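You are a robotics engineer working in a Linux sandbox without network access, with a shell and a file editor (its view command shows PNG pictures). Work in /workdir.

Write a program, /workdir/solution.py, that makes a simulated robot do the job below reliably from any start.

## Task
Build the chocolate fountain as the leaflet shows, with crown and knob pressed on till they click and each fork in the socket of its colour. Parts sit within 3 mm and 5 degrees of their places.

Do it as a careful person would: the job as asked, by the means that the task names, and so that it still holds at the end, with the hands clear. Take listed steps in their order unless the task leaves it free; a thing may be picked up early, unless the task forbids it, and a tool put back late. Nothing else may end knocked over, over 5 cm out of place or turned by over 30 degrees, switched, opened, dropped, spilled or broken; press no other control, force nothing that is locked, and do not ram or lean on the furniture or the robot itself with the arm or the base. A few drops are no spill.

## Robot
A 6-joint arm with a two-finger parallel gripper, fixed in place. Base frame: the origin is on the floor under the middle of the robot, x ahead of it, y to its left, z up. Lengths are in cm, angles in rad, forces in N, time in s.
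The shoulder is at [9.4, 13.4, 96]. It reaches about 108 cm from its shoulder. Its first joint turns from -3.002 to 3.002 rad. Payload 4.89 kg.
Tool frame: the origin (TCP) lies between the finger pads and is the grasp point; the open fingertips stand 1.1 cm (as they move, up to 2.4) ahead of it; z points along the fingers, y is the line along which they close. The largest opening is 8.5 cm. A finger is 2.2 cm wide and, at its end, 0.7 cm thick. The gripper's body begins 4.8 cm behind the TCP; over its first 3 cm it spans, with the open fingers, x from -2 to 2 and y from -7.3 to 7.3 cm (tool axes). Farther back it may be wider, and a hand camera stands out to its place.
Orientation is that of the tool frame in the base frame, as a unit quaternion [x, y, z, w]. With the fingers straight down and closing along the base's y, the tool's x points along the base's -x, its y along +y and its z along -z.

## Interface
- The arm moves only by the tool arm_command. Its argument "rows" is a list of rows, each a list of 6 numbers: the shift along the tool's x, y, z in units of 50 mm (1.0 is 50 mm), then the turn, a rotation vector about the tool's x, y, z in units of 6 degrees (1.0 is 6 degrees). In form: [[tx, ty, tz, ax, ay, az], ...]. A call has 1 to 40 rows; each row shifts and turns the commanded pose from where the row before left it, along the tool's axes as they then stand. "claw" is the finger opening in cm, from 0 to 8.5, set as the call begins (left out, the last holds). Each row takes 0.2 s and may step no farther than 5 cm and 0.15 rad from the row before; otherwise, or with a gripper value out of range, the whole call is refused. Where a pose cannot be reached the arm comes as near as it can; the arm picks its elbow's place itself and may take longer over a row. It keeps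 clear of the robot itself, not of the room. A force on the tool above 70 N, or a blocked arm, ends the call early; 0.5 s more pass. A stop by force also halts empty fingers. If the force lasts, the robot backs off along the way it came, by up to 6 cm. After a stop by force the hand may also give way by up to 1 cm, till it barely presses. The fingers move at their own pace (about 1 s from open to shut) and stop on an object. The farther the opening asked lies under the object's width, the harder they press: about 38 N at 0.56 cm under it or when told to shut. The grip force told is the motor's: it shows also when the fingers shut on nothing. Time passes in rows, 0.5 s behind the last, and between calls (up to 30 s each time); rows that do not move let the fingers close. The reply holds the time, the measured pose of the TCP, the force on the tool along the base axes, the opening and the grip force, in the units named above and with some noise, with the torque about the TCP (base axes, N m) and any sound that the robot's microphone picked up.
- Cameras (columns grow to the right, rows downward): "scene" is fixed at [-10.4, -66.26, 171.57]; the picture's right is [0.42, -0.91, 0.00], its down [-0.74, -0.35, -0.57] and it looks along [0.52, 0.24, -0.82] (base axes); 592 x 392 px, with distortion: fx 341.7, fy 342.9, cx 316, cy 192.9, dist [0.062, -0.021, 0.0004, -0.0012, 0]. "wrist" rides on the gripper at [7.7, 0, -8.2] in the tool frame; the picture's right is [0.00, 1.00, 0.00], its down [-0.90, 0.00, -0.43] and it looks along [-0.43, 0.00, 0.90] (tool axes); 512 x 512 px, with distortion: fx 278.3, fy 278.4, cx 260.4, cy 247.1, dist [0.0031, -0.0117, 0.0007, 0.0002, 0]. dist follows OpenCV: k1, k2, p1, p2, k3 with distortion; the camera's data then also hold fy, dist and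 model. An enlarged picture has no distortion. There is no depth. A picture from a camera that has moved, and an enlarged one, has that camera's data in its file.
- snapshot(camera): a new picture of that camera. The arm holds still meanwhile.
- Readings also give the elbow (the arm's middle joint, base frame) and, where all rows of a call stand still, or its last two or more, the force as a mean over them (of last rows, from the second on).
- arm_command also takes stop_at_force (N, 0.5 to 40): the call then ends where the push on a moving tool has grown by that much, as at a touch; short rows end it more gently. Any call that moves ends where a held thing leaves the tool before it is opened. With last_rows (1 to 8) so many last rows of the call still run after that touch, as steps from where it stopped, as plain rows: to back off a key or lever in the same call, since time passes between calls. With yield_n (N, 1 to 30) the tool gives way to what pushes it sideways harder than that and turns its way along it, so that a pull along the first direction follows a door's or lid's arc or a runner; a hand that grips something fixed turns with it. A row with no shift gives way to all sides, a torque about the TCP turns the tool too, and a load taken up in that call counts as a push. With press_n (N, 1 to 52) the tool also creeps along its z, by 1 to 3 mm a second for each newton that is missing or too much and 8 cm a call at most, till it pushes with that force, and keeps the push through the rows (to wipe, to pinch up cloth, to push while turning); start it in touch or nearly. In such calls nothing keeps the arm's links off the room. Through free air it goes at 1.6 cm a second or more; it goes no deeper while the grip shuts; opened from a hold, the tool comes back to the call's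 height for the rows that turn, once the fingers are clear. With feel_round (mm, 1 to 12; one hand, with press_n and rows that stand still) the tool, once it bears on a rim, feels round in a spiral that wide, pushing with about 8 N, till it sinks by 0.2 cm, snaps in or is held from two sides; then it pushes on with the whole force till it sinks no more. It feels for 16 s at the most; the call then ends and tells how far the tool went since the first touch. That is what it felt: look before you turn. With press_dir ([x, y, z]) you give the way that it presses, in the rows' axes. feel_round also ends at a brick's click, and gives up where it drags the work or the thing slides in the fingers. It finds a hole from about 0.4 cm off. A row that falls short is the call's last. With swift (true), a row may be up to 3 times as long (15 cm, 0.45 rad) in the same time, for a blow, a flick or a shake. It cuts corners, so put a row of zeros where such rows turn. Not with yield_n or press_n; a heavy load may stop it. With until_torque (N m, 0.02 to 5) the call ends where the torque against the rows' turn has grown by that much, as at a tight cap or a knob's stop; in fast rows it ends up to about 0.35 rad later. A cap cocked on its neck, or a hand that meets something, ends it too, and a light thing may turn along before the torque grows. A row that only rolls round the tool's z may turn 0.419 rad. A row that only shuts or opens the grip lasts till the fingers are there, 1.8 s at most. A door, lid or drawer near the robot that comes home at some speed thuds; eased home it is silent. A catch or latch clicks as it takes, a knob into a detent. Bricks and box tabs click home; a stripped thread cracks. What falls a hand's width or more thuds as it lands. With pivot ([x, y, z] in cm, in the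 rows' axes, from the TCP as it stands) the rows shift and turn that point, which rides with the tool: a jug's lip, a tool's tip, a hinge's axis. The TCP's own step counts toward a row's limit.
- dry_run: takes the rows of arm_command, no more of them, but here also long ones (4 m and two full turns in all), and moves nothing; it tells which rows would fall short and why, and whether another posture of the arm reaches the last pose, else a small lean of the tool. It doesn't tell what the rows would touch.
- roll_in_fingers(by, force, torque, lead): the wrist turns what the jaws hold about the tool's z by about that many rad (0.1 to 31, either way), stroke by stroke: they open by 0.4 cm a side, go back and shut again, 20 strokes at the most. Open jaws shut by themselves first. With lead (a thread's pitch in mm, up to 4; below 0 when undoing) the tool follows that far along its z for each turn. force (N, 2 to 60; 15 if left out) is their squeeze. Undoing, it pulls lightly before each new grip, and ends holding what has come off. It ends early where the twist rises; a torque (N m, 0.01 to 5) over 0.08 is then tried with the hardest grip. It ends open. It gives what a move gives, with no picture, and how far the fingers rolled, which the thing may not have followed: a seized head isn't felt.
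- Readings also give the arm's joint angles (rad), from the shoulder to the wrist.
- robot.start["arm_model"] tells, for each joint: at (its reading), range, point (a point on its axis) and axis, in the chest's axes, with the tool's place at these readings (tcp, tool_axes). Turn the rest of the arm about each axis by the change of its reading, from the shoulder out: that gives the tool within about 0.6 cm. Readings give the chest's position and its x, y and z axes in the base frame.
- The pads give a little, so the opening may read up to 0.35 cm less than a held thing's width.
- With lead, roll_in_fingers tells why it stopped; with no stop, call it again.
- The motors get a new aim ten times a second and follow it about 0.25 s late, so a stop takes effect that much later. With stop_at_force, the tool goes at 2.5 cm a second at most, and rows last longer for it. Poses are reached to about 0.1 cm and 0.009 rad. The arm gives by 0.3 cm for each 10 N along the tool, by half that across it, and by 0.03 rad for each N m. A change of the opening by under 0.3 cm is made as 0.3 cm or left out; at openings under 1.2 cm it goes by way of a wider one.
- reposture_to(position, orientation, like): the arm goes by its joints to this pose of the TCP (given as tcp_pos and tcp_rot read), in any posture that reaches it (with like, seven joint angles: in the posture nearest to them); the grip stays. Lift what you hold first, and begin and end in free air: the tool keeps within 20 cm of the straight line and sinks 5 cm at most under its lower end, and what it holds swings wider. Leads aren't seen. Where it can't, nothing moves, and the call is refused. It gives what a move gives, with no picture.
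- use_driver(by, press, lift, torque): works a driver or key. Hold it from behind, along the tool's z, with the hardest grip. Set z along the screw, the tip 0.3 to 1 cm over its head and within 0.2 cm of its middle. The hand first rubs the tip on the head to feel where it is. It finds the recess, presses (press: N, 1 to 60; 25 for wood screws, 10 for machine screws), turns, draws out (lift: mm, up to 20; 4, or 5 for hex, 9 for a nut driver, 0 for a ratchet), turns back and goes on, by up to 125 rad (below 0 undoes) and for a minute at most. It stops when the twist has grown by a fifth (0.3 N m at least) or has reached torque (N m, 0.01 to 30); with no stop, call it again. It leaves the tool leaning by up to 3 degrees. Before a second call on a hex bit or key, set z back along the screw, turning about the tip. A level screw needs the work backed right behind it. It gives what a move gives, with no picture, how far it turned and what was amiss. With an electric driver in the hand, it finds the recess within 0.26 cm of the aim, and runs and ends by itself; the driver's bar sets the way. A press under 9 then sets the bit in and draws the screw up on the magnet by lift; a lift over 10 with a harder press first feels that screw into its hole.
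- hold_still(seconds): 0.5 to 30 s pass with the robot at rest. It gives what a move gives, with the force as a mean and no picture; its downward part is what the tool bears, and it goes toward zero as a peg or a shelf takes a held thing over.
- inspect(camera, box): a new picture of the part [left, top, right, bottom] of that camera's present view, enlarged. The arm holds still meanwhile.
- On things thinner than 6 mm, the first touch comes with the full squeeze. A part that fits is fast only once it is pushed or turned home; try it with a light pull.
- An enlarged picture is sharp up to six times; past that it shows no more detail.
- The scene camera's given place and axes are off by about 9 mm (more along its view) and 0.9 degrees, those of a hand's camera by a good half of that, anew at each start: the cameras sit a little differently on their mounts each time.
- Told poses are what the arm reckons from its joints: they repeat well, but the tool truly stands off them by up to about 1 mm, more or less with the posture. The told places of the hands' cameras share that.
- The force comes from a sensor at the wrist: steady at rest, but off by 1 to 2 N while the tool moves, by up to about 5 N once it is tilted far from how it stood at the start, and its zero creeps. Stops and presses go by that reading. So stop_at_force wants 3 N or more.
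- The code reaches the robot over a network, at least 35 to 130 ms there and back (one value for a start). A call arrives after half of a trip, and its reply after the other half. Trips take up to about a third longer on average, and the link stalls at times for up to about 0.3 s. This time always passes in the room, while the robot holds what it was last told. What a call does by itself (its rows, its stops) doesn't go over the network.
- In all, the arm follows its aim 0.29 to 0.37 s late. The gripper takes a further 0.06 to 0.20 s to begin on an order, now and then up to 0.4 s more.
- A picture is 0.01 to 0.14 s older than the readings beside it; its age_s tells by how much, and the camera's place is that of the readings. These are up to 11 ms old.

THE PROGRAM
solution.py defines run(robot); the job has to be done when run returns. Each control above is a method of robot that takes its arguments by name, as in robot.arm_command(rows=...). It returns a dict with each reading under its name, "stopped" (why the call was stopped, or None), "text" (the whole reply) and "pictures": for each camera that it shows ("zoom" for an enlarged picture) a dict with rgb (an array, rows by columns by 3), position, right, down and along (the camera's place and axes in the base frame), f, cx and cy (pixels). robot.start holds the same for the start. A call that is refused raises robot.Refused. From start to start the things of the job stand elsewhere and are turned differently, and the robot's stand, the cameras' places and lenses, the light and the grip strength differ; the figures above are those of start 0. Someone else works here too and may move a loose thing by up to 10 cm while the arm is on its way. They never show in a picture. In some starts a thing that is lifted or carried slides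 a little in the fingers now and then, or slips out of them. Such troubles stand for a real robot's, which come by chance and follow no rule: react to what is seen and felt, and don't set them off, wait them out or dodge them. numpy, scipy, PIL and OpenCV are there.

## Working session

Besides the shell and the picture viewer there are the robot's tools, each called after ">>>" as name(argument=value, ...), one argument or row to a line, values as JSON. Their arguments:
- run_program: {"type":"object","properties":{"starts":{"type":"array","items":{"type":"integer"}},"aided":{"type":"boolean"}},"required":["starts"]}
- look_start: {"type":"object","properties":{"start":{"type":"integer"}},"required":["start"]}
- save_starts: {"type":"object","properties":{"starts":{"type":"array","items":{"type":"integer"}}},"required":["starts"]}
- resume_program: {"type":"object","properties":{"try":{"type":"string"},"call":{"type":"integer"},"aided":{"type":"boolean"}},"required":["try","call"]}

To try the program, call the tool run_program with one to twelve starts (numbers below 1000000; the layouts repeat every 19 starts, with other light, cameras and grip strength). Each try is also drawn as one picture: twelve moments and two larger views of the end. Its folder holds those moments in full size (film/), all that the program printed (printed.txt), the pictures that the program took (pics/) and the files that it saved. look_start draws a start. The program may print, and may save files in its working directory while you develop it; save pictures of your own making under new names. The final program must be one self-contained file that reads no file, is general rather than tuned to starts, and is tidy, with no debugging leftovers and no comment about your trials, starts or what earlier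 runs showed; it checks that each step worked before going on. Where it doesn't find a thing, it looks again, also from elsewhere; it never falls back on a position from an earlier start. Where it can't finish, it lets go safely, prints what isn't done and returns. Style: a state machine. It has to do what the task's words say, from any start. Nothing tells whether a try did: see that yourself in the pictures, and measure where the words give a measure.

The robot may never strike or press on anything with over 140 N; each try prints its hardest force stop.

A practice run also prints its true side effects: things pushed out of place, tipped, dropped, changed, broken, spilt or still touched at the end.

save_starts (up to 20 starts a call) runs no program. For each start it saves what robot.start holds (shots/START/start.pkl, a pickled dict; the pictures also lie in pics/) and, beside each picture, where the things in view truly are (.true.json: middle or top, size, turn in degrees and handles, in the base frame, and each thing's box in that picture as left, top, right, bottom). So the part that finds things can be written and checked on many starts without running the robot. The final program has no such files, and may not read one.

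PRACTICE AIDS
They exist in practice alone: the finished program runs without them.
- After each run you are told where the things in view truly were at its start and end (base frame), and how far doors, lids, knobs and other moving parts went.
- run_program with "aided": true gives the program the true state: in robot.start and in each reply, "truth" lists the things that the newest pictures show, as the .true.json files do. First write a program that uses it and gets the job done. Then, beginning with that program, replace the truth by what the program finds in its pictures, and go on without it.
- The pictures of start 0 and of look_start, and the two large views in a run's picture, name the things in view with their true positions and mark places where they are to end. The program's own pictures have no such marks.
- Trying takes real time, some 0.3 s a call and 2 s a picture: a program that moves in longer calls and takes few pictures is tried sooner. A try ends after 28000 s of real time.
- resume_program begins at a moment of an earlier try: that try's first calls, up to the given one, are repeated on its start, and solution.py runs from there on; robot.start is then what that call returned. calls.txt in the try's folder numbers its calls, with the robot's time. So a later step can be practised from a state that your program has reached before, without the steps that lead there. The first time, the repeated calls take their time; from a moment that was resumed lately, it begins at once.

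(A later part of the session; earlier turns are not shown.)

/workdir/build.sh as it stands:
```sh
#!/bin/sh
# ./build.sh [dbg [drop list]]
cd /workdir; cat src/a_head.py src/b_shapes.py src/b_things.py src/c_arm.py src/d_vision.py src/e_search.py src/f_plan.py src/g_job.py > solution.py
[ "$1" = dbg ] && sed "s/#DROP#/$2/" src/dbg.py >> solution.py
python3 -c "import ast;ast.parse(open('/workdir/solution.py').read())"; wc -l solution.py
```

```bash
cd /workdir; ./build.sh; awk 'length>120{print FILENAME": "FNR": "length}' solution.py; cp -r src old/src_053; sed -n 1,520p solution.py
```

```text
2031 solution.py
"""Builds the chocolate fountain in the order of its leaflet.

The hand's camera surveys the table and is calibrated on the fountain's base. Each part is then found by its
outline, taken, measured in the fingers, felt onto its seat and checked. A part that has been moved or has
slipped out of the fingers is looked for and taken again.

Lengths are in cm and angles in rad. A pose is a 4 x 4 matrix in the robot's base frame. A part's frame has
its origin in the middle of its foot and z along its axis.
"""
import math
from collections import Counter
from copy import copy
from dataclasses import dataclass
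from enum import Enum, auto
from functools import cached_property

import cv2
import numpy as np
from scipy.ndimage import maximum_filter, uniform_filter1d
from scipy.optimize import least_squares, linear_sum_assignment
from scipy.spatial import ConvexHull
from scipy.spatial.transform import Rotation

TABLE = 74.0
UP = np.array([0.0, 0.0, 1.0])
LYING = math.pi / 2


class Trouble(Exception):
    """A step did not work."""


# ---------------------------------------------------------------- poses

def pose(position=(0, 0, 0), rotation=np.eye(3)):
    matrix = np.eye(4)
    matrix[:3, :3], matrix[:3, 3] = rotation, position
    return matrix


def turn(vector):
    return Rotation.from_rotvec(vector).as_matrix()


def turn_between(start, goal):
    """The rotation vector from one pose to another, in the axes of the first."""
    return Rotation.from_matrix(start[:3, :3].T @ goal[:3, :3]).as_rotvec()


def upright(position, yaw=0.0):
    return pose(position, turn(UP * yaw))


def spun(matrix, yaw):
    return matrix @ upright((0, 0, 0), yaw)


def shifted(matrix, offset):
    return pose(matrix[:3, 3] + offset, matrix[:3, :3])


def inverse(matrix):
    return pose(-matrix[:3, :3].T @ matrix[:3, 3], matrix[:3, :3].T)


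def apply(matrix, points):
    return np.asarray(points) @ matrix[:3, :3].T + matrix[:3, 3]


def unit(vectors):
    return vectors / np.maximum(np.linalg.norm(vectors, axis=-1, keepdims=True), 1e-9)


def distance(first, second):
    return float(np.linalg.norm(np.subtract(first, second)))


def level(heading):
    return np.array([math.cos(heading), math.sin(heading), 0.0])


def bearing(vector):
    return math.atan2(vector[1], vector[0])


def slant(matrix):
    """The angle between a frame's z and the vertical."""
    return math.acos(np.clip(matrix[2, 2], -1, 1))


def lies(matrix):
    return abs(matrix[2, 2]) < 0.55


def upside_down(matrix):
    return matrix[2, 2] <= -0.55


def towards(direction):
    """The least rotation that takes z to that direction."""
    return Rotation.align_vectors(direction, UP)[0].as_matrix()


def attitude(heading, tilt=0.0):
    """The tool's rotation: its camera looks towards heading, and its fingers swing that way by tilt."""
    return Rotation.from_euler("ZY", [heading, -tilt]).as_matrix() @ np.diag([-1.0, 1.0, -1.0])


def span(reach, step):
    count = round(reach / step)
    return np.arange(-count, count + 1) * step


HEADINGS = np.linspace(0, math.tau, 36, endpoint=False)


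# ---------------------------------------------------------------- shapes

class Turned:
    """A turned body. Its section lists (radius, height), outwards along the foot and back over the top."""

    CELL = 0.04

    def __init__(self, *section, spot=(0.0, 0.0), rings=True):
        self.section, self.spot, self.rings = np.array(section, float), np.array([*spot, 0.0]), rings
        self.normals = unit((np.roll(self.section, -1, 0) - self.section)[:, ::-1] * [1, -1])
        self.radius, self.height = self.section.max(0)
        self.middle, self.size = self.spot + UP * self.height / 2, math.hypot(self.radius, self.height / 2)
        self.solid = np.zeros((int(self.height / self.CELL) + 4, int(self.radius / self.CELL) + 4), np.uint8)
        cv2.fillPoly(self.solid, [np.round(self.section / self.CELL).astype(np.int32) + [0, 1]], 1)
        self.solid = cv2.erode(self.solid, np.ones((5, 5)))

    def contains(self, points):
        points = points - self.spot
        row = np.clip(points[..., 2] / self.CELL + 1.5, 0, self.solid.shape[0] - 1)
        column = np.minimum(np.hypot(points[..., 0], points[..., 1]) / self.CELL + 0.5, self.solid.shape[1] - 1)
        return self.solid[row.astype(int), column.astype(int)] > 0

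    def edges(self, eye):
        """Points and directions of its creases and of its contour as seen from the eye."""
        eye, pieces = eye - self.spot, []
        for k, (radius, z) in enumerate(self.section):
            if radius == 0:
                continue
            out = circle(1, 0, int(min(72, 20 + 12 * radius)))
            ring = out * radius + UP * z
            normals = self.normals[[k - 1, k]]
            before, after = (((out * n[0] + UP * n[1]) * (eye - ring)).sum(1) > 0 for n in normals)
            shown = (before | after) if normals[0] @ normals[1] < 0.75 else (before != after)
            pieces.append((ring[shown & self.rings], np.cross(UP, out)[shown & self.rings]))
            next_radius, next_z = self.section[(k + 1) % len(self.section)]
            across, upward = normals[1]
            if across > 0 and next_z - z > 0.3:
                cosine = (radius - upward * (eye[2] - z) / across) / max(math.hypot(eye[0], eye[1]), 1e-6)
                for sign in (-1, 1) if abs(cosine) < 1 else ():
                    side = level(bearing(eye) + sign * math.acos(cosine))
                    pieces.append(line(side * radius + UP * z, side * next_radius + UP * next_z))
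        points, directions = map(np.vstack, zip(*pieces))
        return points + self.spot, directions


class Screw:
    """A screw's flight round the z axis. Its upper face crosses the x axis at the height phase."""

    def __init__(self, radius, bottom, top, pitch, thickness, phase):
        self.radius, self.bottom, self.top = radius, bottom, top
        self.pitch, self.thickness, self.phase = pitch, thickness, phase
        self.middle, self.size = UP * top / 2, math.hypot(radius, top / 2)

    def contains(self, points):
        x, y, z = np.moveaxis(points, -1, 0)
        depth = (self.phase + np.arctan2(y, x) / math.tau * self.pitch - z) % self.pitch
        return (np.hypot(x, y) < self.radius - 0.04) & (depth < self.thickness) & (z > self.bottom) & (z < self.top)

    def edges(self, eye):
        z = np.arange(self.top, self.bottom, -self.pitch / 24)
        angles = (z - self.phase) / self.pitch * math.tau
        rim = np.stack([self.radius * np.cos(angles), self.radius * np.sin(angles), z], 1)
        return np.vstack([rim, rim - UP * self.thickness]), np.tile(unit(np.gradient(rim, axis=0)), (2, 1))

    def look_alikes(self):
        """Poses that differ only at the ends: screwed along the axis, and also end for end."""
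        pivot = self.phase - self.thickness / 2 - 3 * self.pitch
        return [way @ upright(UP * along, along / self.pitch * math.tau)
                for way in (pose(), pose(UP * 2 * pivot, turn([math.pi, 0, 0]))) for along in span(4.2, 0.3)]


class Facet:
    """A flat face with these corners. It hides nothing."""

    middle, size = np.zeros(3), 0.0

    def __init__(self, corners):
        self.corners = np.array(corners)

    def contains(self, points):
        return np.zeros(points.shape[:-1], bool)

    def edges(self, eye):
        sides = [line(start, end, 0.1) for start, end in zip(self.corners, np.roll(self.corners, 1, 0))]
        return tuple(map(np.vstack, zip(*sides)))


class Block:
    """A convex body with these corners."""

    def __init__(self, corners):
        self.corners, self.faces = corners, ConvexHull(corners).equations
        self.middle = corners.mean(0)
        self.size = np.linalg.norm(corners - self.middle, axis=1).max()

    def contains(self, points):
        return (points @ self.faces[:, :3].T + self.faces[:, 3] < 0).all(-1)


def circle(radius, z, count):
    angles = np.linspace(0, math.tau, count, endpoint=False)
    return np.stack([radius * np.cos(angles), radius * np.sin(angles), np.full(count, float(z))], 1)


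def line(start, end, spacing=0.2):
    count = math.ceil(np.linalg.norm(end - start) / spacing)
    return start + np.outer((np.arange(count) + 0.5) / count, end - start), np.tile(unit(end - start), (count, 1))


def hidden(points, eye, bodies):
    """Which of the points lie behind one of the bodies, given as (shapes, pose)."""
    result = np.zeros(len(points), bool)
    for shapes, at in bodies:
        starts = apply(inverse(at), points)
        ways = unit(eye - points) @ at[:3, :3]
        for shape in shapes:
            size, offset = shape.size, shape.middle - starts
            nearest = (offset * ways).sum(1)
            rays = np.flatnonzero(~result & ((offset ** 2).sum(1) - nearest ** 2 < size ** 2) & (nearest > -size))
            lengths = np.maximum(nearest[rays, None] + np.arange(-size, size, 0.12), 0)
            result[rays] = shape.contains(starts[rays, None] + lengths[..., None] * ways[rays, None]).any(1)
    return result


def outline(shapes, at, eye, others=()):
    """Points and directions of the edges that an eye sees on the shapes, in their own frame."""
    points, directions = map(np.vstack, zip(*(shape.edges(apply(inverse(at), eye)) for shape in shapes)))
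    seen = ~hidden(apply(at, points), eye, [(shapes, at), *others])
    return points[seen], directions[seen]


# ---------------------------------------------------------------- the fountain

# A colour is its tone in the shade, its tone in bright light and their spread (see Picture.tones).
STEEL = (0.06, -0.12, 4.5), (0.06, -0.12, 5.1), (0.09, 0.10, 0.8)
WHITE = (0.03, -0.10, 5.2), (0.03, -0.10, 5.5), (0.07, 0.10, 0.38)
SHADED_WHITE = (0.06, -0.12, 4.9), (0.0, -0.04, 5.4), (0.08, 0.10, 0.55)
BLACK = (0.05, -0.06, 3.5), (0.05, -0.06, 4.0), (0.10, 0.12, 0.58)
GOLD = (0.31, -0.98, 4.0), (0.24, -0.80, 4.6), (0.14, 0.25, 0.8)
COLOURS = {"blue": ((-0.60, 0.60, 4.1), (-0.19, 0.33, 5.0), (0.18, 0.20, 0.8)),
           "green": ((-0.75, -0.72, 4.0), (-0.28, -0.32, 4.9), (0.18, 0.17, 0.8)),
           "yellow": ((0.26, -1.65, 4.4), (0.03, -0.72, 5.3), (0.11, 0.24, 0.55)),
           "red": ((1.45, -0.20, 3.8), (0.72, -0.05, 4.9), (0.21, 0.17, 0.7))}

# The base's frame lies on the table under the hub, with x towards the knob's pin.
SOCKETS = [(6.4, 8.8), (10.0, 5.2), (10.0, -5.2), (6.4, -8.8)]
PIN = (10.6, 0.0)
PLATE_CORNERS = [(12.95, 6.6), (7.8, 11.1), (-1.85, 9.0), (-7.0, 5.5), (-7.6, 3.6)]  # and their mirror images
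PLATE_SIDES = ConvexHull([(x, side * y) for x, y in PLATE_CORNERS for side in (-1, 1)]).equations
PLATE_TOP, HOUSING_TOP = 2.0, 4.5
HOUSING = [Turned((0, 2.05), (6.95, 2.05), (6.95, 3.95), (6.8, 4.25), (6.5, 4.4), (5.8, 4.4), (5.8, 4.45), (0, 4.45)),
           Turned((0, 4.47), (1.26, 4.47), (1.26, 6.77), (1.06, 7.0), (0.57, 7.0), (0.42, 6.8), (0.42, 5.2), (0, 5.2))]
BASE = HOUSING + [Turned((0.45, 2), (0.93, 2), (0.93, 6.0), (0.61, 6.0), (0.45, 5.85), spot=spot) for spot in SOCKETS]
BASE_MIDDLE = (2.7, 0.0, 4.0)
FORK_REST_SIZE = np.array([9.0, 16.0, 1.9])
AUGER_STAND = Turned((0.5, 0), (2.8, 0), (2.8, 1.8), (0.5, 1.8))


def beside_plate(base, points):
    """How far outside the base's plate the points lie, as seen from above."""
    return (apply(inverse(base), points)[..., :2] @ PLATE_SIDES[:, :2].T + PLATE_SIDES[:, 2]).max(-1)


def base_drums(base):
    """What stands on the base's plate."""
    drums = [((0, 0), 7.0, HOUSING_TOP), ((0, 0), 1.25, 7.0), (PIN, 0.3, 3.0), *((spot, 0.95, 6.0) for spot in SOCKETS)]
    return [(*apply(base, [*spot, 0])[:2], radius, TABLE + top) for spot, radius, top in drums]


@dataclass(eq=False)
class Part:
    """Heights are those in the part's own frame, except seat."""
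    name: str
    shapes: list
    colour: tuple
    core: np.ndarray          # points inside it that show its colour when it stands
    bulk: list                # (radius, bottom, top)
    width: float              # between the fingers
    grip: float               # the height at which it is taken
    seat: float               # the height of its foot over the table in the finished fountain
    entry: float              # how far over its seat it begins to slide on
    grip_radius: float = 0.0  # for a part that is taken by its wall
    let_go: float = 0.0       # how far over its seat the hand has to let it slide on by itself
    press_width: float = 0.0  # for a part that clicks: the opening at which the fingertips bear on its top
    symmetry: int = 0         # for a part that is not round: how often it repeats in a full turn
    sides: tuple = ()         # the slants at which it can lie on its side
    holds: tuple = ()         # the heights at which it can be taken when it lies, best first

    @property
    def height(self):
        return self.bulk[-1][2]

    @property
    def radius(self):
        return max(radius for radius, _, _ in self.bulk)

    @property
    def may_stand(self):
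        return self.bulk[0][0] > 1

    @property
    def may_overturn(self):
        return self.height < 3

    @property
    def slide(self):
        """The pose that it takes, in its own frame, by sliding as far as a tall part may in the fingers."""
        return pose(-UP * (2.5 if self.height > 5 else 0.0))

    @cached_property
    def balls(self):
        balls = []
        for radius, bottom, top in self.bulk:
            size = min(radius, (top - bottom) / 2)
            for z in np.linspace(bottom + size, top - size, math.ceil((top - bottom) / size) - 1):
                ring = circle(radius - size, z, 10) if radius > 1.3 * size else [UP * z]
                balls += [(*centre, size) for centre in ring]
        return np.array(balls)

    def width_at(self, height):
        return next(2 * radius for radius, _, top in self.bulk if height < top)

    def middle(self, at):
        return apply(at, UP * self.height / 2)

    def centred(self, middle, rotation):
        return pose(middle, rotation) @ pose(-UP * self.height / 2)

    def set_down(self, spot, rotation):
        """Its pose with its middle over the spot and its lowest point at the spot's height."""
        at = self.centred(spot, rotation)
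        return shifted(at, UP * (spot[2] - self.hull(at)[:, 2].min()))

    def coloured(self, at):
        """Points that show its colour. The flanks of a lying part mirror the table, so these keep to its axis."""
        return apply(at, np.outer(np.linspace(0.36, 0.96, 12) * self.height, UP) if lies(at) else self.core)

    def hull(self, at):
        return apply(at, np.vstack([circle(radius, z, 12) for radius, *ends in self.bulk for z in ends]))

    def drums(self, at):
        if slant(at) < 0.1:
            return [(*at[:2, 3], radius, at[2, 3] + top) for radius, _, top in self.bulk]
        return [(x, y, radius, z + radius) for x, y, z, radius in carry_balls(at[None], self.balls)[0]]


def tier(size, rim, bore, seat, let_go=0.0):
    collar = bore + 0.41
    shape = Turned((bore, 1.2), (rim - 0.65, 0.35), (rim - 0.35, 0), (rim, 0), (rim - 0.07, 0.25), (rim - 0.29, 0.48),
                   (collar, 1.55), (collar, 2.5), (bore, 2.5))
    return Part(f"{size} tier", [shape], STEEL, circle(rim - 0.85, 0.5, 16), [(rim, 0, 1.5), (collar, 1.5, 2.5)],
                width=2 * collar, grip=1.65, seat=seat, entry=17.75 - seat, let_go=let_go)


def fork(colour):
    handle = Turned((0, 3.55), (0.65, 3.55), (0.65, 10.2), (0.58, 10.43), (0.42, 10.57), (0.2, 10.6), (0, 10.6))
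    tines = Turned((0, 0), (0.36, 0), (0.36, 2.1), (0.13, 2.2), (0.13, 3.55), (0, 3.55), rings=False)
    return Part(f"{colour} fork", [handle, tines], COLOURS[colour], np.outer(np.arange(3.9, 10.4, 0.4), UP),
                [(0.4, 0, 3.5), (0.65, 3.5, 10.6)],
                width=1.3, grip=7.05, seat=2.4, entry=3.6, sides=(LYING,), holds=(7.05, 8.4, 5.7, 9.5))


KNOB = Part("knob",
            [Turned((0, 1.1), (0.39, 1.1), (0.39, 0.08), (0.47, 0), (1.19, 0), (1.19, 1.58), (1.13, 1.72), (1.0, 1.78),
                    (0, 1.8))],
            BLACK, circle(0.7, 1.0, 10), [(1.2, 0, 1.8)],
            width=2.4, grip=0.5, seat=2.0, entry=1.0, press_width=0.6, sides=(LYING,), holds=(0.9,))
BASIN = Part("basin",
             [Turned((1.32, 0), (6.1, 0), (7.95, 1.65), (8.0, 3.37), (7.65, 3.37), (7.6, 1.68), (6.0, 0.28),
                     (1.32, 0.28))],
             STEEL, circle(4.0, 0.2, 16), [(8.0, 0, 3.4)], width=0.4, grip=1.85, seat=4.5, entry=2.5, grip_radius=7.82)
FLIGHT = Screw(radius=1.11, bottom=2.3, top=12.5, pitch=1.645, thickness=0.25, phase=12.05)
AUGER = Part("auger",
             [Turned((0, 0), (0.37, 0), (0.37, 1.8), (0.9, 1.8), (0.9, 2.05), (0.44, 2.05), (0.44, 12.65), (0.3, 12.8),
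                     (0, 12.8)), FLIGHT],
             SHADED_WHITE, np.outer([3.9, 7.4, 10.4, 12.4], UP), [(0.4, 0, 1.8), (1.1, 1.8, 12.8)],
             width=2.2, grip=7.5, seat=5.2, entry=1.8, symmetry=1, sides=(LYING, LYING + 0.3), holds=(7.5, 10.0, 5.0))
COLUMN = Part("column",
              [Turned((1.32, 0), (2.38, 0), (2.38, 4.55), (2.13, 4.8), (2.13, 7.8), (1.88, 8.03), (1.88, 10.89),
                      (1.62, 11.1), (1.62, 14.15), (1.32, 14.15))],
              STEEL, circle(1.47, 14.0, 10), [(2.38, 0, 4.7), (2.13, 4.7, 7.9), (1.88, 7.9, 11.0), (1.62, 11.0, 14.2)],
              width=3.75, grip=8.5, seat=4.8, entry=13.2, symmetry=3,
              sides=(LYING + 0.08,), holds=(9.5, 6.3, 12.6, 2.3))
CROWN = Part("crown",
             [Turned((1.7, 0), (2.05, 0), (2.05, 0.7), (2.6, 1.3), (2.6, 2.2), (2.3, 2.2), (2.19, 1.43), (1.34, 1.1),
                     (1.34, 0.75), (1.7, 0.75))],
             GOLD, circle(2.1, 1.2, 12), [(2.6, 0, 2.2)],
             width=5.2, grip=1.0, seat=18.2, entry=0.8, press_width=4.1, sides=(LYING, LYING - 0.4), holds=(1.1,))
TIERS = [tier("large", 5.99, 2.19, 8.6, let_go=2.2), tier("medium", 4.88, 1.94, 11.8), tier("small", 3.79, 1.69, 14.8)]
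FORKS = [fork(colour) for colour in COLOURS]
LEAFLET_ORDER = [KNOB, BASIN, AUGER, COLUMN, *TIERS, CROWN, *FORKS]
# A small part's outline can be mistaken for a piece of a large one's, so the large ones are searched first.
SEARCH_ORDER = [BASIN, *TIERS, AUGER, COLUMN, CROWN, *FORKS, KNOB]


# ---------------------------------------------------------------- the arm

SHOULDER = np.array([6.0, 0.0, 96.0])
UPPER_ARM, FOREARM, SIDE_STEP, WRIST_STEP, TOOL_LENGTH = 42.5, 39.2, 13.4, 10.0, 24.2
JOINT_LOW = np.array([-1.87, -1.6, 0.25, -1.1, 0.3, -2.98])  # the first joint is limited by the robot's mast
JOINT_HIGH = np.array([2.9, 1.9, 2.7, 4.7, 2.85, 2.98])
OPEN = 8.5
PAD_HALF_WIDTH = 1.1


def azimuth(position):
    return bearing(position - SHOULDER)


def tip_reach(opening):
    """How far the fingertips stand ahead of the TCP."""
    return math.sqrt(5.7 ** 2 - (opening / 2 - 0.6) ** 2) - 3.23


def opening_for(width):
    return min(width + 1.5, OPEN)


def hand_balls(opening):
    """The hand as balls (x, y, z, radius) in the tool frame."""
    tip, half = tip_reach(opening), opening / 2
    balls = [(0, 0, -9.7, 3.8), (0, 0, -13, 3.9), (0, 0, -17, 3.9), (0, 0, -21, 4.5), (0, 0, -24.2, 5.2),
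             (0, 0, -27, 4.6), (0, 0, -6.9, 2.1), (8.3, 0, -9.4, 2.3), (5, 0, -10.6, 1.2), (-4.0, 0, -8.4, 2.4)]
    for side in (-1, 1):
        balls += [(x, side * (half + 0.38), tip - back, 0.4) for x in (-0.7, 0.7) for back in (0.4, 1.2, 2.0)]
        balls += [(0, side * (half + 0.9), tip - 3.0, 1.1), (0, side * (half + 1.3), tip - 4.4, 1.4),
                  (0, side * (half / 2 + 2.9), tip / 2 - 4.9, 1.5), (0, side * (4.2 + half / 3), -6.0, 1.6),
                  (0, side * 2.2, -6.9, 2.1)]
    return np.array(balls, float)


def solve_arm(tools):
    """For a stack of tool poses: the room left to the joints' ends (below 0: out of reach), the joints'
    angles, and the arm's links as balls."""
    tools = np.asarray(tools)
    z_axis = tools[:, :3, 2]
    wrist = tools[:, :3, 3] - TOOL_LENGTH * z_axis - SHOULDER
    spread = np.maximum(np.hypot(wrist[:, 0], wrist[:, 1]), SIDE_STEP + 0.1)
    pan = np.arctan2(wrist[:, 1], wrist[:, 0]) - np.arcsin(SIDE_STEP / spread)
    out = np.stack([np.cos(pan), np.sin(pan), 0 * pan], 1)
    side = np.cross(UP, out)
    step = unit(np.cross(z_axis, side))
    bend = wrist - WRIST_STEP * step - SIDE_STEP * side
    far, high = (bend * out).sum(1), bend[:, 2]
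    cosine = (far ** 2 + high ** 2 - UPPER_ARM ** 2 - FOREARM ** 2) / (2 * UPPER_ARM * FOREARM)
    elbow = np.arccos(np.clip(cosine, -1, 1))
    lift = np.arctan2(far, high) - np.arctan2(FOREARM * np.sin(elbow), UPPER_ARM + FOREARM * np.cos(elbow))
    pitch = lift + elbow + np.arctan2(step[:, 2], (step * out).sum(1))
    swing = np.arccos(np.clip((z_axis * side).sum(1), -1, 1))
    roll = np.arctan2((step * tools[:, :3, 1]).sum(1), -(step * tools[:, :3, 0]).sum(1))
    joints = np.stack([pan, lift, elbow, pitch, swing, roll], 1)
    room = np.minimum(joints - JOINT_LOW, JOINT_HIGH - joints).min(1) - np.maximum(cosine - 1, 0)
    elbow_at = UPPER_ARM * (np.sin(lift)[:, None] * out + np.cos(lift)[:, None] * UP)
    centres = [bend + offset * side for offset in (-2.5, 3, 8, 13.4)] + [wrist - 5 * step, wrist - 13 * step]
    centres += [bend + share * (elbow_at - bend) for share in (0.17, 0.34, 0.5, 0.7)]
    radii = np.broadcast_to(np.array([5.2] * 4 + [4.6] * 6)[:, None], (len(tools), 10, 1))
    return room, joints, np.concatenate([np.stack(centres, 1) + SHOULDER, radii], 2)


def tool_at(joints):
    pan, lift, elbow, pitch, swing, roll = joints
    out, side = level(pan), level(pan + math.pi / 2)
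    upper, fore, step = (math.sin(angle) * out + math.cos(angle) * UP
                         for angle in (lift, lift + elbow, math.pi / 2 + lift + elbow - pitch))
    z_axis = math.cos(swing) * side + math.sin(swing) * np.cross(side, step)
    y_axis = math.sin(roll) * step + math.cos(roll) * np.cross(step, z_axis)
    position = SHOULDER + UPPER_ARM * upper + FOREARM * fore + WRIST_STEP * step + SIDE_STEP * side
    return pose(position + TOOL_LENGTH * z_axis, np.column_stack([np.cross(y_axis, z_axis), y_axis, z_axis]))


def carry_balls(tools, balls):
    centres = np.einsum("nij,kj->nki", tools[:, :3, :3], balls[:, :3]) + tools[:, None, :3, 3]
    return np.concatenate([centres, np.broadcast_to(balls[:, 3:], (len(tools), len(balls), 1))], 2)


def strides(start, goal, stride):
    return max(distance(start[:3, 3], goal[:3, 3]) / stride, np.linalg.norm(turn_between(start, goal)) / 0.135)


def straight(start, goal, stride):
    """Poses along the straight line to the goal."""
    shares = np.linspace(0, 1, max(1, math.ceil(strides(start, goal, stride))) + 1)[1:]
    way, twist = goal[:3, 3] - start[:3, 3], turn_between(start, goal)
    return [pose(start[:3, 3] + share * way, start[:3, :3] @ turn(share * twist)) for share in shares]


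def swung(start, goal, stride):
    """Poses on the way to the goal, with all joints turning evenly."""
    first, last = solve_arm([start, goal])[1]
    rough = [tool_at(joints) for joints in np.linspace(first, last, 9)]
    count = max(1, math.ceil(8 * max(strides(a, b, stride) for a, b in zip(rough, rough[1:]))))
    return [tool_at(joints) for joints in np.linspace(first, last, count + 1)[1:]]


class Room:
    """What the arm has to keep clear of: the table, upright drums (x, y, radius, top), slabs (pose, half size) and
    the plate of the fountain's base."""

    STAND = (SHOULDER[0], SHOULDER[1], 17.0, 104.0)
    WIDE_BERTH, PLATE_MARGIN = 2.5, 0.3

    def __init__(self, drums, slabs=(), base=None):
        self.drums, self.slabs, self.base = np.array([self.STAND, *drums], float), slabs, base
```

>>> run_program(
  starts=[194,195,196,197,198,199,200,201,202,203,204,205],
)

```text
start 194: the program ran to its end; ended at 587 s after 345 calls; force stops 0; side effects: none; picture: runs/054_start194/film.png
truly, at the start (base frame, cm): fountain base middle [36.4, -58.6, 77.5], turned 138.0 degrees; fountain basin middle [67.2, -45.6, 75.7], turned -133.0 degrees; auger middle [25.4, -71.4, 81.0], turned -108.0 degrees; fountain column middle [13.3, -87.7, 81.1], turned 10.0 degrees; large tier middle [34.4, -86.8, 75.2], turned 76.0 degrees; medium tier middle [85.2, -17.2, 75.2], turned 4.0 degrees; small tier middle [60.5, -20.9, 75.2], turned -81.0 degrees; green dipping fork middle [54.3, -33.8, 76.0], turned -125.0 degrees; red dipping fork middle [52.0, -37.1, 76.0], turned -125.0 degrees; blue dipping fork middle [49.7, -40.4, 76.0], turned -125.0 degrees; yellow dipping fork middle [47.3, -43.7, 76.0], turned -125.0 degrees; fountain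 crown middle [78.8, -38.7, 75.1], turned 50.0 degrees; speed knob middle [94.8, -51.7, 74.9], turned -169.0 degrees; fork rest middle [50.9, -38.9, 74.9], turned -125.0 degrees; auger stand middle [25.4, -71.4, 75.2], turned -108.0 degrees; leaflet middle [71.3, -70.7, 87.3], turned -135.0 degrees
truly, at the end (base frame, cm): fountain base middle [36.4, -58.6, 77.5], turned 138.0 degrees; fountain basin middle [34.6, -60.7, 80.2], turned -146.0 degrees; auger middle [34.6, -60.6, 85.6], turned 141.0 degrees; fountain column middle [34.5, -60.7, 85.9], turned 14.0 degrees; large tier middle [34.5, -60.7, 83.8], turned 70.0 degrees; medium tier middle [34.6, -60.7, 87.0], turned -47.0 degrees; small tier middle [34.5, -60.7, 90.0], turned -124.0 degrees; green dipping fork middle [37.5, -49.7, 81.7], turned -46.0 degrees; red dipping fork middle [45.4, -61.8, 81.7], turned -98.0 degrees; blue dipping fork middle [32.4, -50.0, 81.7], turned -7.0 degrees; yellow dipping fork middle [45.1, -56.8, 81.7], turned -99.0 degrees; fountain crown middle [34.5, -60.7, 93.3], turned 18.0 degrees; speed knob middle [41.6, -52.9, 76.9], turned 178.0 degrees; fork rest middle [51.0, -38.9, 74.9], turned -125.0 degrees
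The fountain is built.

start 195: the program ran to its end; ended at 540 s after 340 calls; force stops 0; side effects: none; picture: runs/054_start195/film.png
truly, at the start (base frame, cm): fountain base middle [47.4, -39.4, 77.5], turned 122.0 degrees; fountain basin middle [70.8, -30.3, 75.7], turned 42.0 degrees; auger middle [28.8, -54.5, 81.0], turned -154.0 degrees; fountain column middle [18.7, -45.1, 81.1], turned 77.0 degrees; large tier middle [36.8, -66.7, 75.2], turned 5.0 degrees; medium tier middle [93.3, -19.0, 75.2], turned -35.0 degrees; small tier middle [68.3, -0.3, 75.2], turned -38.0 degrees; green dipping fork middle [63.1, -10.5, 76.0], turned -135.0 degrees; red dipping fork middle [60.2, -13.3, 76.0], turned -135.0 degrees; blue dipping fork middle [57.3, -16.1, 76.0], turned -135.0 degrees; yellow dipping fork middle [54.4, -19.0, 76.0], turned -135.0 degrees; fountain crown middle [79.5, -6.9, 75.1], turned -180.0 degrees; speed knob middle [102.0, -11.8, 74.9], turned -155.0 degrees; fork rest middle [58.9, -14.9, 74.9], turned -135.0 degrees
truly, at the end (base frame, cm): fountain base middle [47.4, -39.4, 77.5], turned 122.0 degrees; fountain basin middle [45.2, -40.9, 80.2], turned 14.0 degrees; auger middle [45.1, -40.9, 85.6], turned 119.0 degrees; fountain column middle [45.1, -40.8, 85.9], turned 122.0 degrees; large tier middle [45.2, -40.8, 83.8], turned 31.0 degrees; medium tier middle [45.1, -40.8, 87.0], turned -73.0 degrees; small tier middle [45.1, -40.8, 90.0], turned -86.0 degrees; green dipping fork middle [50.8, -31.1, 81.7], turned -63.0 degrees; red dipping fork middle [55.3, -45.0, 81.7], turned -161.0 degrees; blue dipping fork middle [45.8, -30.0, 81.7], turned -21.0 degrees; yellow dipping fork middle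 [56.4, -40.0, 81.7], turned -113.0 degrees; fountain crown middle [45.1, -40.8, 93.3], turned 143.0 degrees; speed knob middle [54.0, -35.3, 76.9], turned -163.0 degrees
The fountain is built.

start 196: the program ran to its end; ended at 639 s after 364 calls; force stops 0; side effects: none; picture: runs/054_start196/film.png
truly, at the start (base frame, cm): fountain base middle [28.6, -53.4, 77.5], turned -48.0 degrees; fountain basin middle [58.2, -43.1, 75.7], turned -132.0 degrees; auger middle [12.7, -63.0, 81.0], turned -151.0 degrees; fountain column middle [44.9, -63.4, 81.1], turned 140.0 degrees; large tier middle [36.5, -78.9, 75.2], turned -29.0 degrees; medium tier middle [64.3, -15.0, 75.2], turned 57.0 degrees; small tier middle [79.6, -5.9, 75.2], turned 9.0 degrees; green dipping fork middle [49.0, -28.5, 76.0], turned -135.0 degrees; red dipping fork middle [46.2, -31.3, 76.0], turned -135.0 degrees; blue dipping fork middle [43.4, -34.2, 76.0], turned -135.0 degrees; yellow dipping fork middle [40.5, -37.1, 76.0], turned -135.0 degrees; fountain crown middle [66.1, -27.5, 75.1], turned 54.0 degrees; speed knob middle [51.4, -18.2, 74.9], turned 71.0 degrees; fork rest middle [44.9, -32.9, 74.9], turned -135.0 degrees; leaflet middle [70.3, -60.6, 87.3], turned -134.0 degrees
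truly, at the end (base frame, cm): fountain base middle [28.6, -53.4, 77.5], turned -48.0 degrees; fountain basin middle [30.7, -51.5, 80.2], turned -159.0 degrees; auger middle [30.6, -51.6, 85.6], turned -54.0 degrees; fountain column middle [30.6, -51.6, 85.9], turned 67.0 degrees; large tier middle [30.6, -51.5, 83.8], turned -26.0 degrees; medium tier middle [30.6, -51.5, 87.0], turned 9.0 degrees; small tier middle [30.6, -51.5, 90.0], turned -49.0 degrees; green dipping fork middle [26.6, -62.3, 81.7], turned 159.0 degrees; red dipping fork middle [20.0, -49.3, 81.7], turned -12.0 degrees; blue dipping fork middle [31.7, -62.5, 81.7], turned 158.0 degrees; yellow dipping fork middle [19.7, -54.4, 81.7], turned 166.0 degrees; fountain crown middle [30.6, -51.6, 93.3], turned 13.0 degrees; speed knob middle [22.8, -58.6, 76.9], turned 23.0 degrees; fork rest middle [45.0, -32.8, 74.9], turned -135.0 degrees
The fountain is built.

start 197: the program ran to its end; ended at 636 s after 380 calls; force stops 0; side effects: none; picture: runs/054_start197/film.png
truly, at the start (base frame, cm): fountain base middle [38.7, -40.1, 77.5], turned -164.0 degrees; fountain basin middle [73.5, -24.1, 75.7], turned 138.0 degrees; auger middle [17.4, -58.1, 81.0], turned -138.0 degrees; fountain column middle [10.6, -67.6, 81.1], turned 24.0 degrees; large tier middle [28.8, -68.2, 75.2], turned 115.0 degrees; medium tier middle [90.2, -15.0, 75.2], turned 159.0 degrees; small tier middle [62.2, 1.2, 75.2], turned 44.0 degrees; green dipping fork middle [60.8, -14.5, 76.0], turned -140.0 degrees; red dipping fork middle [57.8, -17.1, 76.0], turned -140.0 degrees; blue dipping fork middle [54.8, -19.7, 76.0], turned -140.0 degrees; yellow dipping fork middle [51.6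, -22.4, 76.0], turned -140.0 degrees; fountain crown middle [75.6, 4.7, 75.1], turned -35.0 degrees; speed knob middle [93.5, -2.9, 74.9], turned -173.0 degrees; leaflet middle [60.5, -55.9, 87.3], turned -137.0 degrees; auger stand middle [17.4, -58.1, 75.2], turned -138.0 degrees; fork rest middle [56.4, -18.6, 74.9], turned -140.0 degrees
truly, at the end (base frame, cm): fountain base middle [38.7, -40.1, 77.5], turned -164.0 degrees; fountain basin middle [39.5, -42.7, 80.2], turned 94.0 degrees; auger middle [39.4, -42.7, 85.6], turned -168.0 degrees; fountain column middle [39.4, -42.7, 85.9], turned 74.0 degrees; large tier middle [39.5, -42.7, 83.8], turned 134.0 degrees; medium tier middle [39.4, -42.7, 87.0], turned 114.0 degrees; small tier middle [39.4, -42.7, 90.0], turned -10.0 degrees; green dipping fork middle [31.7, -34.4, 81.7], turned -29.0 degrees; red dipping fork middle [46.2, -34.2, 81.7], turned -56.0 degrees; blue dipping fork middle [29.2, -38.9, 81.7], turned 123.0 degrees; yellow dipping fork middle [41.8, -31.6, 81.7], turned -38.0 degrees; fountain crown middle [39.4, -42.7, 93.3], turned -91.0 degrees; speed knob middle [36.6, -32.6, 76.9], turned 162.0 degrees; leaflet middle [60.5, -55.9, 87.3], turned -137.0 degrees
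knob, grasp: it is not where it was seen
The fountain is built.

start 198: the program ran to its end; ended at 614 s after 384 calls; force stops 0; side effects: none; picture: runs/054_start198/film.png
truly, at the start (base frame, cm): fountain base middle [39.1, -47.6, 77.5], turned -135.0 degrees; fountain basin middle [61.7, -40.6, 75.7], turned 44.0 degrees; auger middle [21.0, -54.5, 81.0], turned -154.0 degrees; fountain column middle [49.0, -58.8, 81.1], turned 128.0 degrees; large tier middle [30.7, -70.8, 75.2], turned -61.0 degrees; medium tier middle [80.9, -29.6, 75.2], turned 153.0 degrees; small tier middle [80.5, -12.1, 75.2], turned 153.0 degrees; green dipping fork middle [53.3, -17.4, 76.0], turned -135.0 degrees; red dipping fork middle [50.5, -20.2, 76.0], turned -135.0 degrees; blue dipping fork middle [47.7, -23.1, 76.0], turned -135.0 degrees; yellow dipping fork middle [44.8, -26.0, 76.0], turned -135.0 degrees; fountain crown middle [64.9, 0.4, 75.1], turned 41.0 degrees; speed knob middle [30.3, -31.5, 74.9], turned 37.0 degrees; auger stand middle [21.0, -54.5, 75.2], turned -154.0 degrees; fork rest middle [49.2, -21.8, 74.9], turned -135.0 degrees
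truly, at the end (base frame, cm): fountain base middle [39.1, -47.6, 77.5], turned -135.0 degrees; fountain basin middle [41.0, -49.5, 80.2], turned 22.0 degrees; auger middle [41.0, -49.5, 85.6], turned -155.0 degrees; fountain column middle [41.0, -49.6, 85.9], turned 104.0 degrees; large tier middle [41.1, -49.5, 83.8], turned -44.0 degrees; medium tier middle [41.0, -49.6, 87.0], turned 116.0 degrees; small tier middle [41.0, -49.5, 90.0], turned 108.0 degrees; green dipping fork middle [30.2, -46.2, 81.7], turned 81.0 degrees; red dipping fork middle [42.7, -38.8, 81.7], turned -58.0 degrees; blue dipping fork middle [30.3, -51.3, 81.7], turned 151.0 degrees; yellow dipping fork middle [37.7, -38.7, 81.7], turned -49.0 degrees; fountain crown middle [41.0, -49.6, 93.3], turned -12.0 degrees; speed knob middle [33.6, -42.1, 76.9], turned 12.0 degrees; fork rest middle [49.3, -21.8, 74.9], turned -135.0 degrees
basin, carry: it slipped out of the fingers
The fountain is built.

start 199: the program ran to its end; ended at 569 s after 351 calls; force stops 0; side effects: none; picture: runs/054_start199/film.png
truly, at the start (base frame, cm): fountain base middle [43.4, -51.1, 77.5], turned -138.0 degrees; fountain basin middle [70.0, -35.8, 75.7], turned -140.0 degrees; auger middle [25.8, -64.7, 81.0], turned -133.0 degrees; fountain column middle [17.4, -75.7, 81.1], turned -134.0 degrees; large tier middle [38.1, -75.3, 75.2], turned -138.0 degrees; medium tier middle [92.1, -30.3, 75.2], turned -56.0 degrees; small tier middle [84.3, -19.0, 75.2], turned 15.0 degrees; green dipping fork middle [57.6, -18.4, 76.0], turned -108.0 degrees; red dipping fork middle [56.4, -22.2, 76.0], turned -108.0 degrees; blue dipping fork middle [55.2, -26.0, 76.0],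 turned -108.0 degrees; yellow dipping fork middle [53.9, -29.9, 76.0], turned -108.0 degrees; fountain crown middle [76.0, -3.5, 75.1], turned -179.0 degrees; speed knob middle [73.1, -12.7, 74.9], turned -168.0 degrees; auger stand middle [25.8, -64.7, 75.2], turned -133.0 degrees
truly, at the end (base frame, cm): fountain base middle [43.4, -51.1, 77.5], turned -138.0 degrees; fountain basin middle [45.3, -53.1, 80.2], turned -167.0 degrees; auger middle [45.3, -53.1, 85.6], turned -140.0 degrees; fountain column middle [45.2, -53.0, 85.9], turned -138.0 degrees; large tier middle [45.2, -53.0, 83.8], turned -129.0 degrees; medium tier middle [45.2, -53.1, 87.0], turned -98.0 degrees; small tier middle [45.2, -53.1, 90.0], turned -37.0 degrees; green dipping fork middle [34.6, -49.2, 81.7], turned 59.0 degrees; red dipping fork middle [47.5, -42.4, 81.7], turned -44.0 degrees; blue dipping fork middle [34.4, -54.3, 81.7], turned 140.0 degrees; yellow dipping fork middle [42.3, -42.1, 81.7], turned 7.0 degrees; fountain crown middle [45.2, -53.0, 93.3], turned 122.0 degrees; speed knob middle [38.2, -45.4, 76.9], turned 115.0 degrees; fork rest middle [56.0, -24.2, 74.9], turned -108.0 degrees
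The fountain is built.

start 200: the program ran to its end; ended at 614 s after 350 calls; force stops 0; side effects: none; picture: runs/054_start200/film.png
truly, at the start (base frame, cm): fountain base middle [56.4, -48.2, 77.5], turned -129.0 degrees; fountain basin middle [79.5, -35.2, 75.7], turned -137.0 degrees; auger middle [30.1, -47.8, 81.0], turned -138.0 degrees; fountain column middle [44.7, -30.7, 81.1], turned 13.0 degrees; large tier middle [45.5, -68.6, 75.2], turned 145.0 degrees; medium tier middle [91.3, -20.5, 75.2], turned -59.0 degrees; small tier middle [107.7, -15.8, 75.2], turned 64.0 degrees; green dipping fork middle [69.9, -19.6, 76.0], turned -165.0 degrees; red dipping fork middle [66.0, -20.7, 76.0], turned -165.0 degrees; blue dipping fork middle [62.2, -21.7, 76.0], turned -165.0 degrees; yellow dipping fork middle [58.2, -22.7, 76.0], turned -165.0 degrees; fountain crown middle [86.2, 1.0, 75.1], turned -118.0 degrees; speed knob middle [79.8, -13.5, 74.9], turned 40.0 degrees; fork rest middle [64.1, -21.4, 74.9], turned -165.0 degrees
truly, at the end (base frame, cm): fountain base middle [56.3, -48.2, 77.5], turned -129.0 degrees; fountain basin middle [58.5, -49.9, 80.2], turned -157.0 degrees; auger middle [58.4, -49.9, 85.6], turned -131.0 degrees; fountain column middle [58.4, -49.9, 85.9], turned -11.0 degrees; large tier middle [58.5, -49.9, 83.8], turned 163.0 degrees; medium tier middle [58.5, -50.0, 87.0], turned -89.0 degrees; small tier middle [58.4, -50.0, 90.0], turned 25.0 degrees; green dipping fork middle [47.3, -47.5, 81.7], turned 47.0 degrees; red dipping fork middle [59.0, -39.0, 81.7], turned -24.0 degrees; blue dipping fork middle [47.9, -52.7, 81.7], turned 136.0 degrees; yellow dipping fork middle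 [54.0, -39.5, 81.7], turned 35.0 degrees; fountain crown middle [58.4, -49.9, 93.3], turned -157.0 degrees; speed knob middle [50.3, -43.3, 76.9], turned -31.0 degrees; auger stand middle [30.1, -47.8, 75.2], turned -138.0 degrees
The fountain is built.

start 201: the program ran to its end; ended at 823 s after 490 calls; force stops 0; side effects: none; picture: runs/054_start201/film.png
truly, at the start (base frame, cm): fountain base middle [46.9, -65.1, 77.5], turned -23.0 degrees; fountain basin middle [66.1, -49.4, 75.7], turned -131.0 degrees; auger middle [21.5, -59.2, 81.0], turned -121.0 degrees; fountain column middle [30.7, -53.1, 81.1], turned -144.0 degrees; large tier middle [33.7, -86.0, 75.2], turned 135.0 degrees; medium tier middle [79.6, -40.8, 75.2], turned -131.0 degrees; small tier middle [94.5, -38.6, 75.2], turned -64.0 degrees; green dipping fork middle [48.3, -31.7, 76.0], turned -133.0 degrees; red dipping fork middle [45.6, -34.6, 76.0], turned -133.0 degrees; blue dipping fork middle [42.9, -37.6, 76.0], turned -133.0 degrees; yellow dipping fork middle [40.0, -40.6, 76.0], turned -133.0 degrees; fountain crown middle [87.0, -25.6, 75.1], turned 143.0 degrees; speed knob middle [73.4, -16.9, 74.9], turned 103.0 degrees; fork rest middle [44.3, -36.3, 74.9], turned -133.0 degrees; auger stand middle [21.5, -59.2, 75.2], turned -121.0 degrees
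truly, at the end (base frame, cm): fountain base middle [46.9, -65.1, 77.5], turned -23.0 degrees; fountain basin middle [48.0, -62.6, 80.2], turned -153.0 degrees; auger middle [48.0, -62.6, 85.6], turned -26.0 degrees; fountain column middle [47.9, -62.7, 85.9], turned -143.0 degrees; large tier middle [47.9, -62.6, 83.8], turned 146.0 degrees; medium tier middle [47.9, -62.7, 87.0], turned -159.0 degrees; small tier middle [47.9, -62.6, 90.0], turned -96.0 degrees; green dipping fork middle [48.9, -73.8, 81.7], turned 123.0 degrees; red dipping fork middle [37.3, -65.0, 81.7], turned 104.0 degrees; blue dipping fork middle [53.5, -72.0, 81.7], turned 122.0 degrees; yellow dipping fork middle [39.2, -69.8, 81.7], turned 132.0 degrees; fountain crown middle [47.9, -62.7, 93.3], turned 110.0 degrees; speed knob middle [43.8, -72.3, 76.9], turned 69.0 degrees; fork rest middle [44.4, -36.2, 74.9], turned -133.0 degrees
basin, carry: it slipped out of the fingers
basin, grasp: it is not where it was seen
large tier, carry: it slipped out of the fingers
medium tier, carry: it slipped out of the fingers
The fountain is built.

start 202: the program ran to its end; ended at 560 s after 343 calls; force stops 0; side effects: none; picture: runs/054_start202/film.png
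truly, at the start (base frame, cm): fountain base middle [48.5, -43.5, 77.5], turned 134.0 degrees; fountain basin middle [69.5, -54.6, 75.7], turned -127.0 degrees; auger middle [55.2, -59.7, 81.0], turned -126.0 degrees; fountain column middle [28.9, -67.0, 81.1], turned -39.0 degrees; large tier middle [37.0, -76.2, 75.2], turned 59.0 degrees; medium tier middle [89.7, -38.9, 75.2], turned 94.0 degrees; small tier middle [92.5, -17.1, 75.2], turned -146.0 degrees; green dipping fork middle [77.2, -19.0, 76.0], turned -144.0 degrees; red dipping fork middle [73.9, -21.4, 76.0], turned -144.0 degrees; yellow dipping fork middle [67.3, -26.1, 76.0], turned -144.0 degrees; fountain crown middle [100.7, -8.8, 75.1], turned 67.0 degrees; speed knob middle [78.2, -30.7, 74.9], turned 153.0 degrees
truly, at the end (base frame, cm): fountain base middle [48.5, -43.5, 77.5], turned 134.0 degrees; fountain basin middle [46.7, -45.4, 80.2], turned -134.0 degrees; auger middle [46.6, -45.4, 85.6], turned 138.0 degrees; fountain column middle [46.6, -45.4, 85.9], turned 14.0 degrees; large tier middle [46.6, -45.4, 83.8], turned 75.0 degrees; medium tier middle [46.6, -45.5, 87.0], turned 59.0 degrees; small tier middle [46.6, -45.4, 90.0], turned 169.0 degrees; green dipping fork middle [50.2, -34.7, 81.7], turned -50.0 degrees; red dipping fork middle [57.3, -47.1, 81.7], turned -80.0 degrees; blue dipping fork middle [45.0, -34.6, 81.7], turned -9.0 degrees; yellow dipping fork middle [57.3, -42.1, 81.7], turned -102.0 degrees; fountain crown middle [46.6, -45.4, 93.3], turned 14.0 degrees; speed knob middle [54.1, -38.0, 76.9], turned 98.0 degrees
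The fountain is built.

start 203: the program ran to its end; ended at 663 s after 382 calls; force stops 0; side effects: none; picture: runs/054_start203/film.png
truly, at the start (base frame, cm): fountain base middle [35.8, -52.5, 77.5], turned 53.0 degrees; fountain basin middle [62.0, -44.8, 75.7], turned -54.0 degrees; auger middle [16.6, -58.3, 81.0], turned -113.0 degrees; fountain column middle [20.7, -74.1, 81.1], turned 85.0 degrees; large tier middle [40.0, -80.7, 75.2], turned -40.0 degrees; medium tier middle [83.1, -31.1, 75.2], turned -19.0 degrees; small tier middle [90.5, -18.4, 75.2], turned -27.0 degrees; green dipping fork middle [60.0, -21.8, 76.0], turned -162.0 degrees; red dipping fork middle [56.2, -23.0, 76.0], turned -162.0 degrees; blue dipping fork middle [52.4, -24.2, 76.0], turned -162.0 degrees; yellow dipping fork middle [48.5, -25.5, 76.0], turned -162.0 degrees; fountain crown middle [75.3, -11.5, 75.1], turned -143.0 degrees; speed knob middle [72.2, -17.3, 74.9], turned 55.0 degrees; fork rest middle [54.3, -23.8, 74.9], turned -162.0 degrees
truly, at the end (base frame, cm): fountain base middle [35.8, -52.5, 77.5], turned 53.0 degrees; fountain basin middle [33.7, -50.8, 80.2], turned -61.0 degrees; auger middle [33.7, -50.9, 85.6], turned 49.0 degrees; fountain column middle [33.7, -50.8, 85.9], turned 53.0 degrees; large tier middle [33.7, -50.8, 83.8], turned -38.0 degrees; medium tier middle [33.7, -50.8, 87.0], turned -67.0 degrees; small tier middle [33.7, -50.9, 90.0], turned -83.0 degrees; green dipping fork middle [44.7, -52.7, 81.7], turned -112.0 degrees; red dipping fork middle [33.4, -61.8, 81.7], turned 159.0 degrees; blue dipping fork middle [44.1, -47.7, 81.7], turned -81.0 degrees; yellow dipping fork middle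 [38.5, -61.0, 81.7], turned -102.0 degrees; fountain crown middle [33.7, -50.8, 93.3], turned 165.0 degrees; speed knob middle [42.0, -57.2, 76.9], turned -82.0 degrees; fork rest middle [54.5, -23.8, 74.9], turned -163.0 degrees
crown, grasp: it is not where it was seen
The fountain is built.

start 204: the program ran to its end; ended at 601 s after 355 calls; force stops 0; side effects: none; picture: runs/054_start204/film.png
truly, at the start (base frame, cm): fountain base middle [41.3, -39.4, 77.5], turned -127.0 degrees; fountain basin middle [69.3, -32.1, 75.7], turned -146.0 degrees; auger middle [18.5, -44.1, 81.0], turned -167.0 degrees; fountain column middle [13.8, -55.7, 81.1], turned 73.0 degrees; large tier middle [33.6, -64.7, 75.2], turned 60.0 degrees; medium tier middle [77.6, -15.7, 75.2], turned 47.0 degrees; small tier middle [70.7, 3.8, 75.2], turned -153.0 degrees; green dipping fork middle [61.0, -17.6, 76.0], turned -156.0 degrees; red dipping fork middle [57.3, -19.3, 76.0], turned -156.0 degrees; blue dipping fork middle [53.7, -20.9, 76.0], turned -156.0 degrees; yellow dipping fork middle [49.9, -22.7, 76.0], turned -156.0 degrees; fountain crown middle [68.1, -6.7, 75.1], turned -128.0 degrees; speed knob middle [92.5, -18.7, 74.9], turned -76.0 degrees; fork rest middle [55.5, -20.3, 74.9], turned -156.0 degrees
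truly, at the end (base frame, cm): fountain base middle [41.3, -39.4, 77.5], turned -127.0 degrees; fountain basin middle [43.5, -41.0, 80.2], turned -173.0 degrees; auger middle [43.4, -41.0, 85.6], turned -127.0 degrees; fountain column middle [43.4, -41.0, 85.9], turned 112.0 degrees; large tier middle [43.4, -40.9, 83.8], turned 83.0 degrees; medium tier middle [43.4, -41.0, 87.0], turned 10.0 degrees; small tier middle [43.4, -41.0, 90.0], turned 159.0 degrees; green dipping fork middle [32.4, -39.1, 81.7], turned -11.0 degrees; red dipping fork middle [43.6, -30.1, 81.7], turned -32.0 degrees; blue dipping fork middle [33.0, -44.2, 81.7], turned 149.0 degrees; yellow dipping fork middle [38.6, -30.8, 81.7], turned -34.0 degrees; fountain crown middle [43.4, -41.0, 93.3], turned -170.0 degrees; speed knob middle [35.1, -34.7, 76.9], turned -140.0 degrees
The fountain is built.

start 205: the program ran to its end; ended at 571 s after 344 calls; force stops 0; side effects: none; picture: runs/054_start205/film.png
truly, at the start (base frame, cm): fountain base middle [47.5, -44.9, 77.5], turned -2.0 degrees; fountain basin middle [73.2, -32.4, 75.7], turned -134.0 degrees; auger middle [29.0, -62.9, 81.0], turned -136.0 degrees; fountain column middle [18.2, -58.0, 81.1], turned 127.0 degrees; large tier middle [36.9, -74.6, 75.2], turned 147.0 degrees; medium tier middle [88.6, -23.8, 75.2], turned 146.0 degrees; small tier middle [98.7, -32.3, 75.2], turned 21.0 degrees; green dipping fork middle [63.5, -15.3, 76.0], turned -119.0 degrees; red dipping fork middle [61.5, -18.8, 76.0], turned -119.0 degrees; blue dipping fork middle [59.6, -22.2, 76.0], turned -119.0 degrees; yellow dipping fork middle [57.6, -25.8, 76.0], turned -119.0 degrees; fountain crown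 middle [71.5, -10.6, 75.1], turned -148.0 degrees; speed knob middle [91.9, -12.7, 74.9], turned 86.0 degrees; auger stand middle [29.0, -62.9, 75.2], turned -136.0 degrees
truly, at the end (base frame, cm): fountain base middle [47.5, -44.9, 77.5], turned -2.0 degrees; fountain basin middle [47.7, -42.2, 80.2], turned -158.0 degrees; auger middle [47.6, -42.2, 85.6], turned 2.0 degrees; fountain column middle [47.6, -42.3, 85.9], turned 118.0 degrees; large tier middle [47.6, -42.2, 83.8], turned 165.0 degrees; medium tier middle [47.7, -42.2, 87.0], turned 117.0 degrees; small tier middle [47.7, -42.3, 90.0], turned -11.0 degrees; green dipping fork middle [52.4, -52.4, 81.7], turned 174.0 degrees; red dipping fork middle [38.5, -48.3, 81.7], turned 124.0 degrees; blue dipping fork middle [56.2, -49.0, 81.7], turned -76.0 degrees; yellow dipping fork middle [42.0, -52.0, 81.7], turned -178.0 degrees; fountain crown middle [47.6, -42.3, 93.3], turned 150.0 degrees; speed knob middle [47.2, -52.7, 76.9], turned 61.0 degrees
The fountain is built.
```

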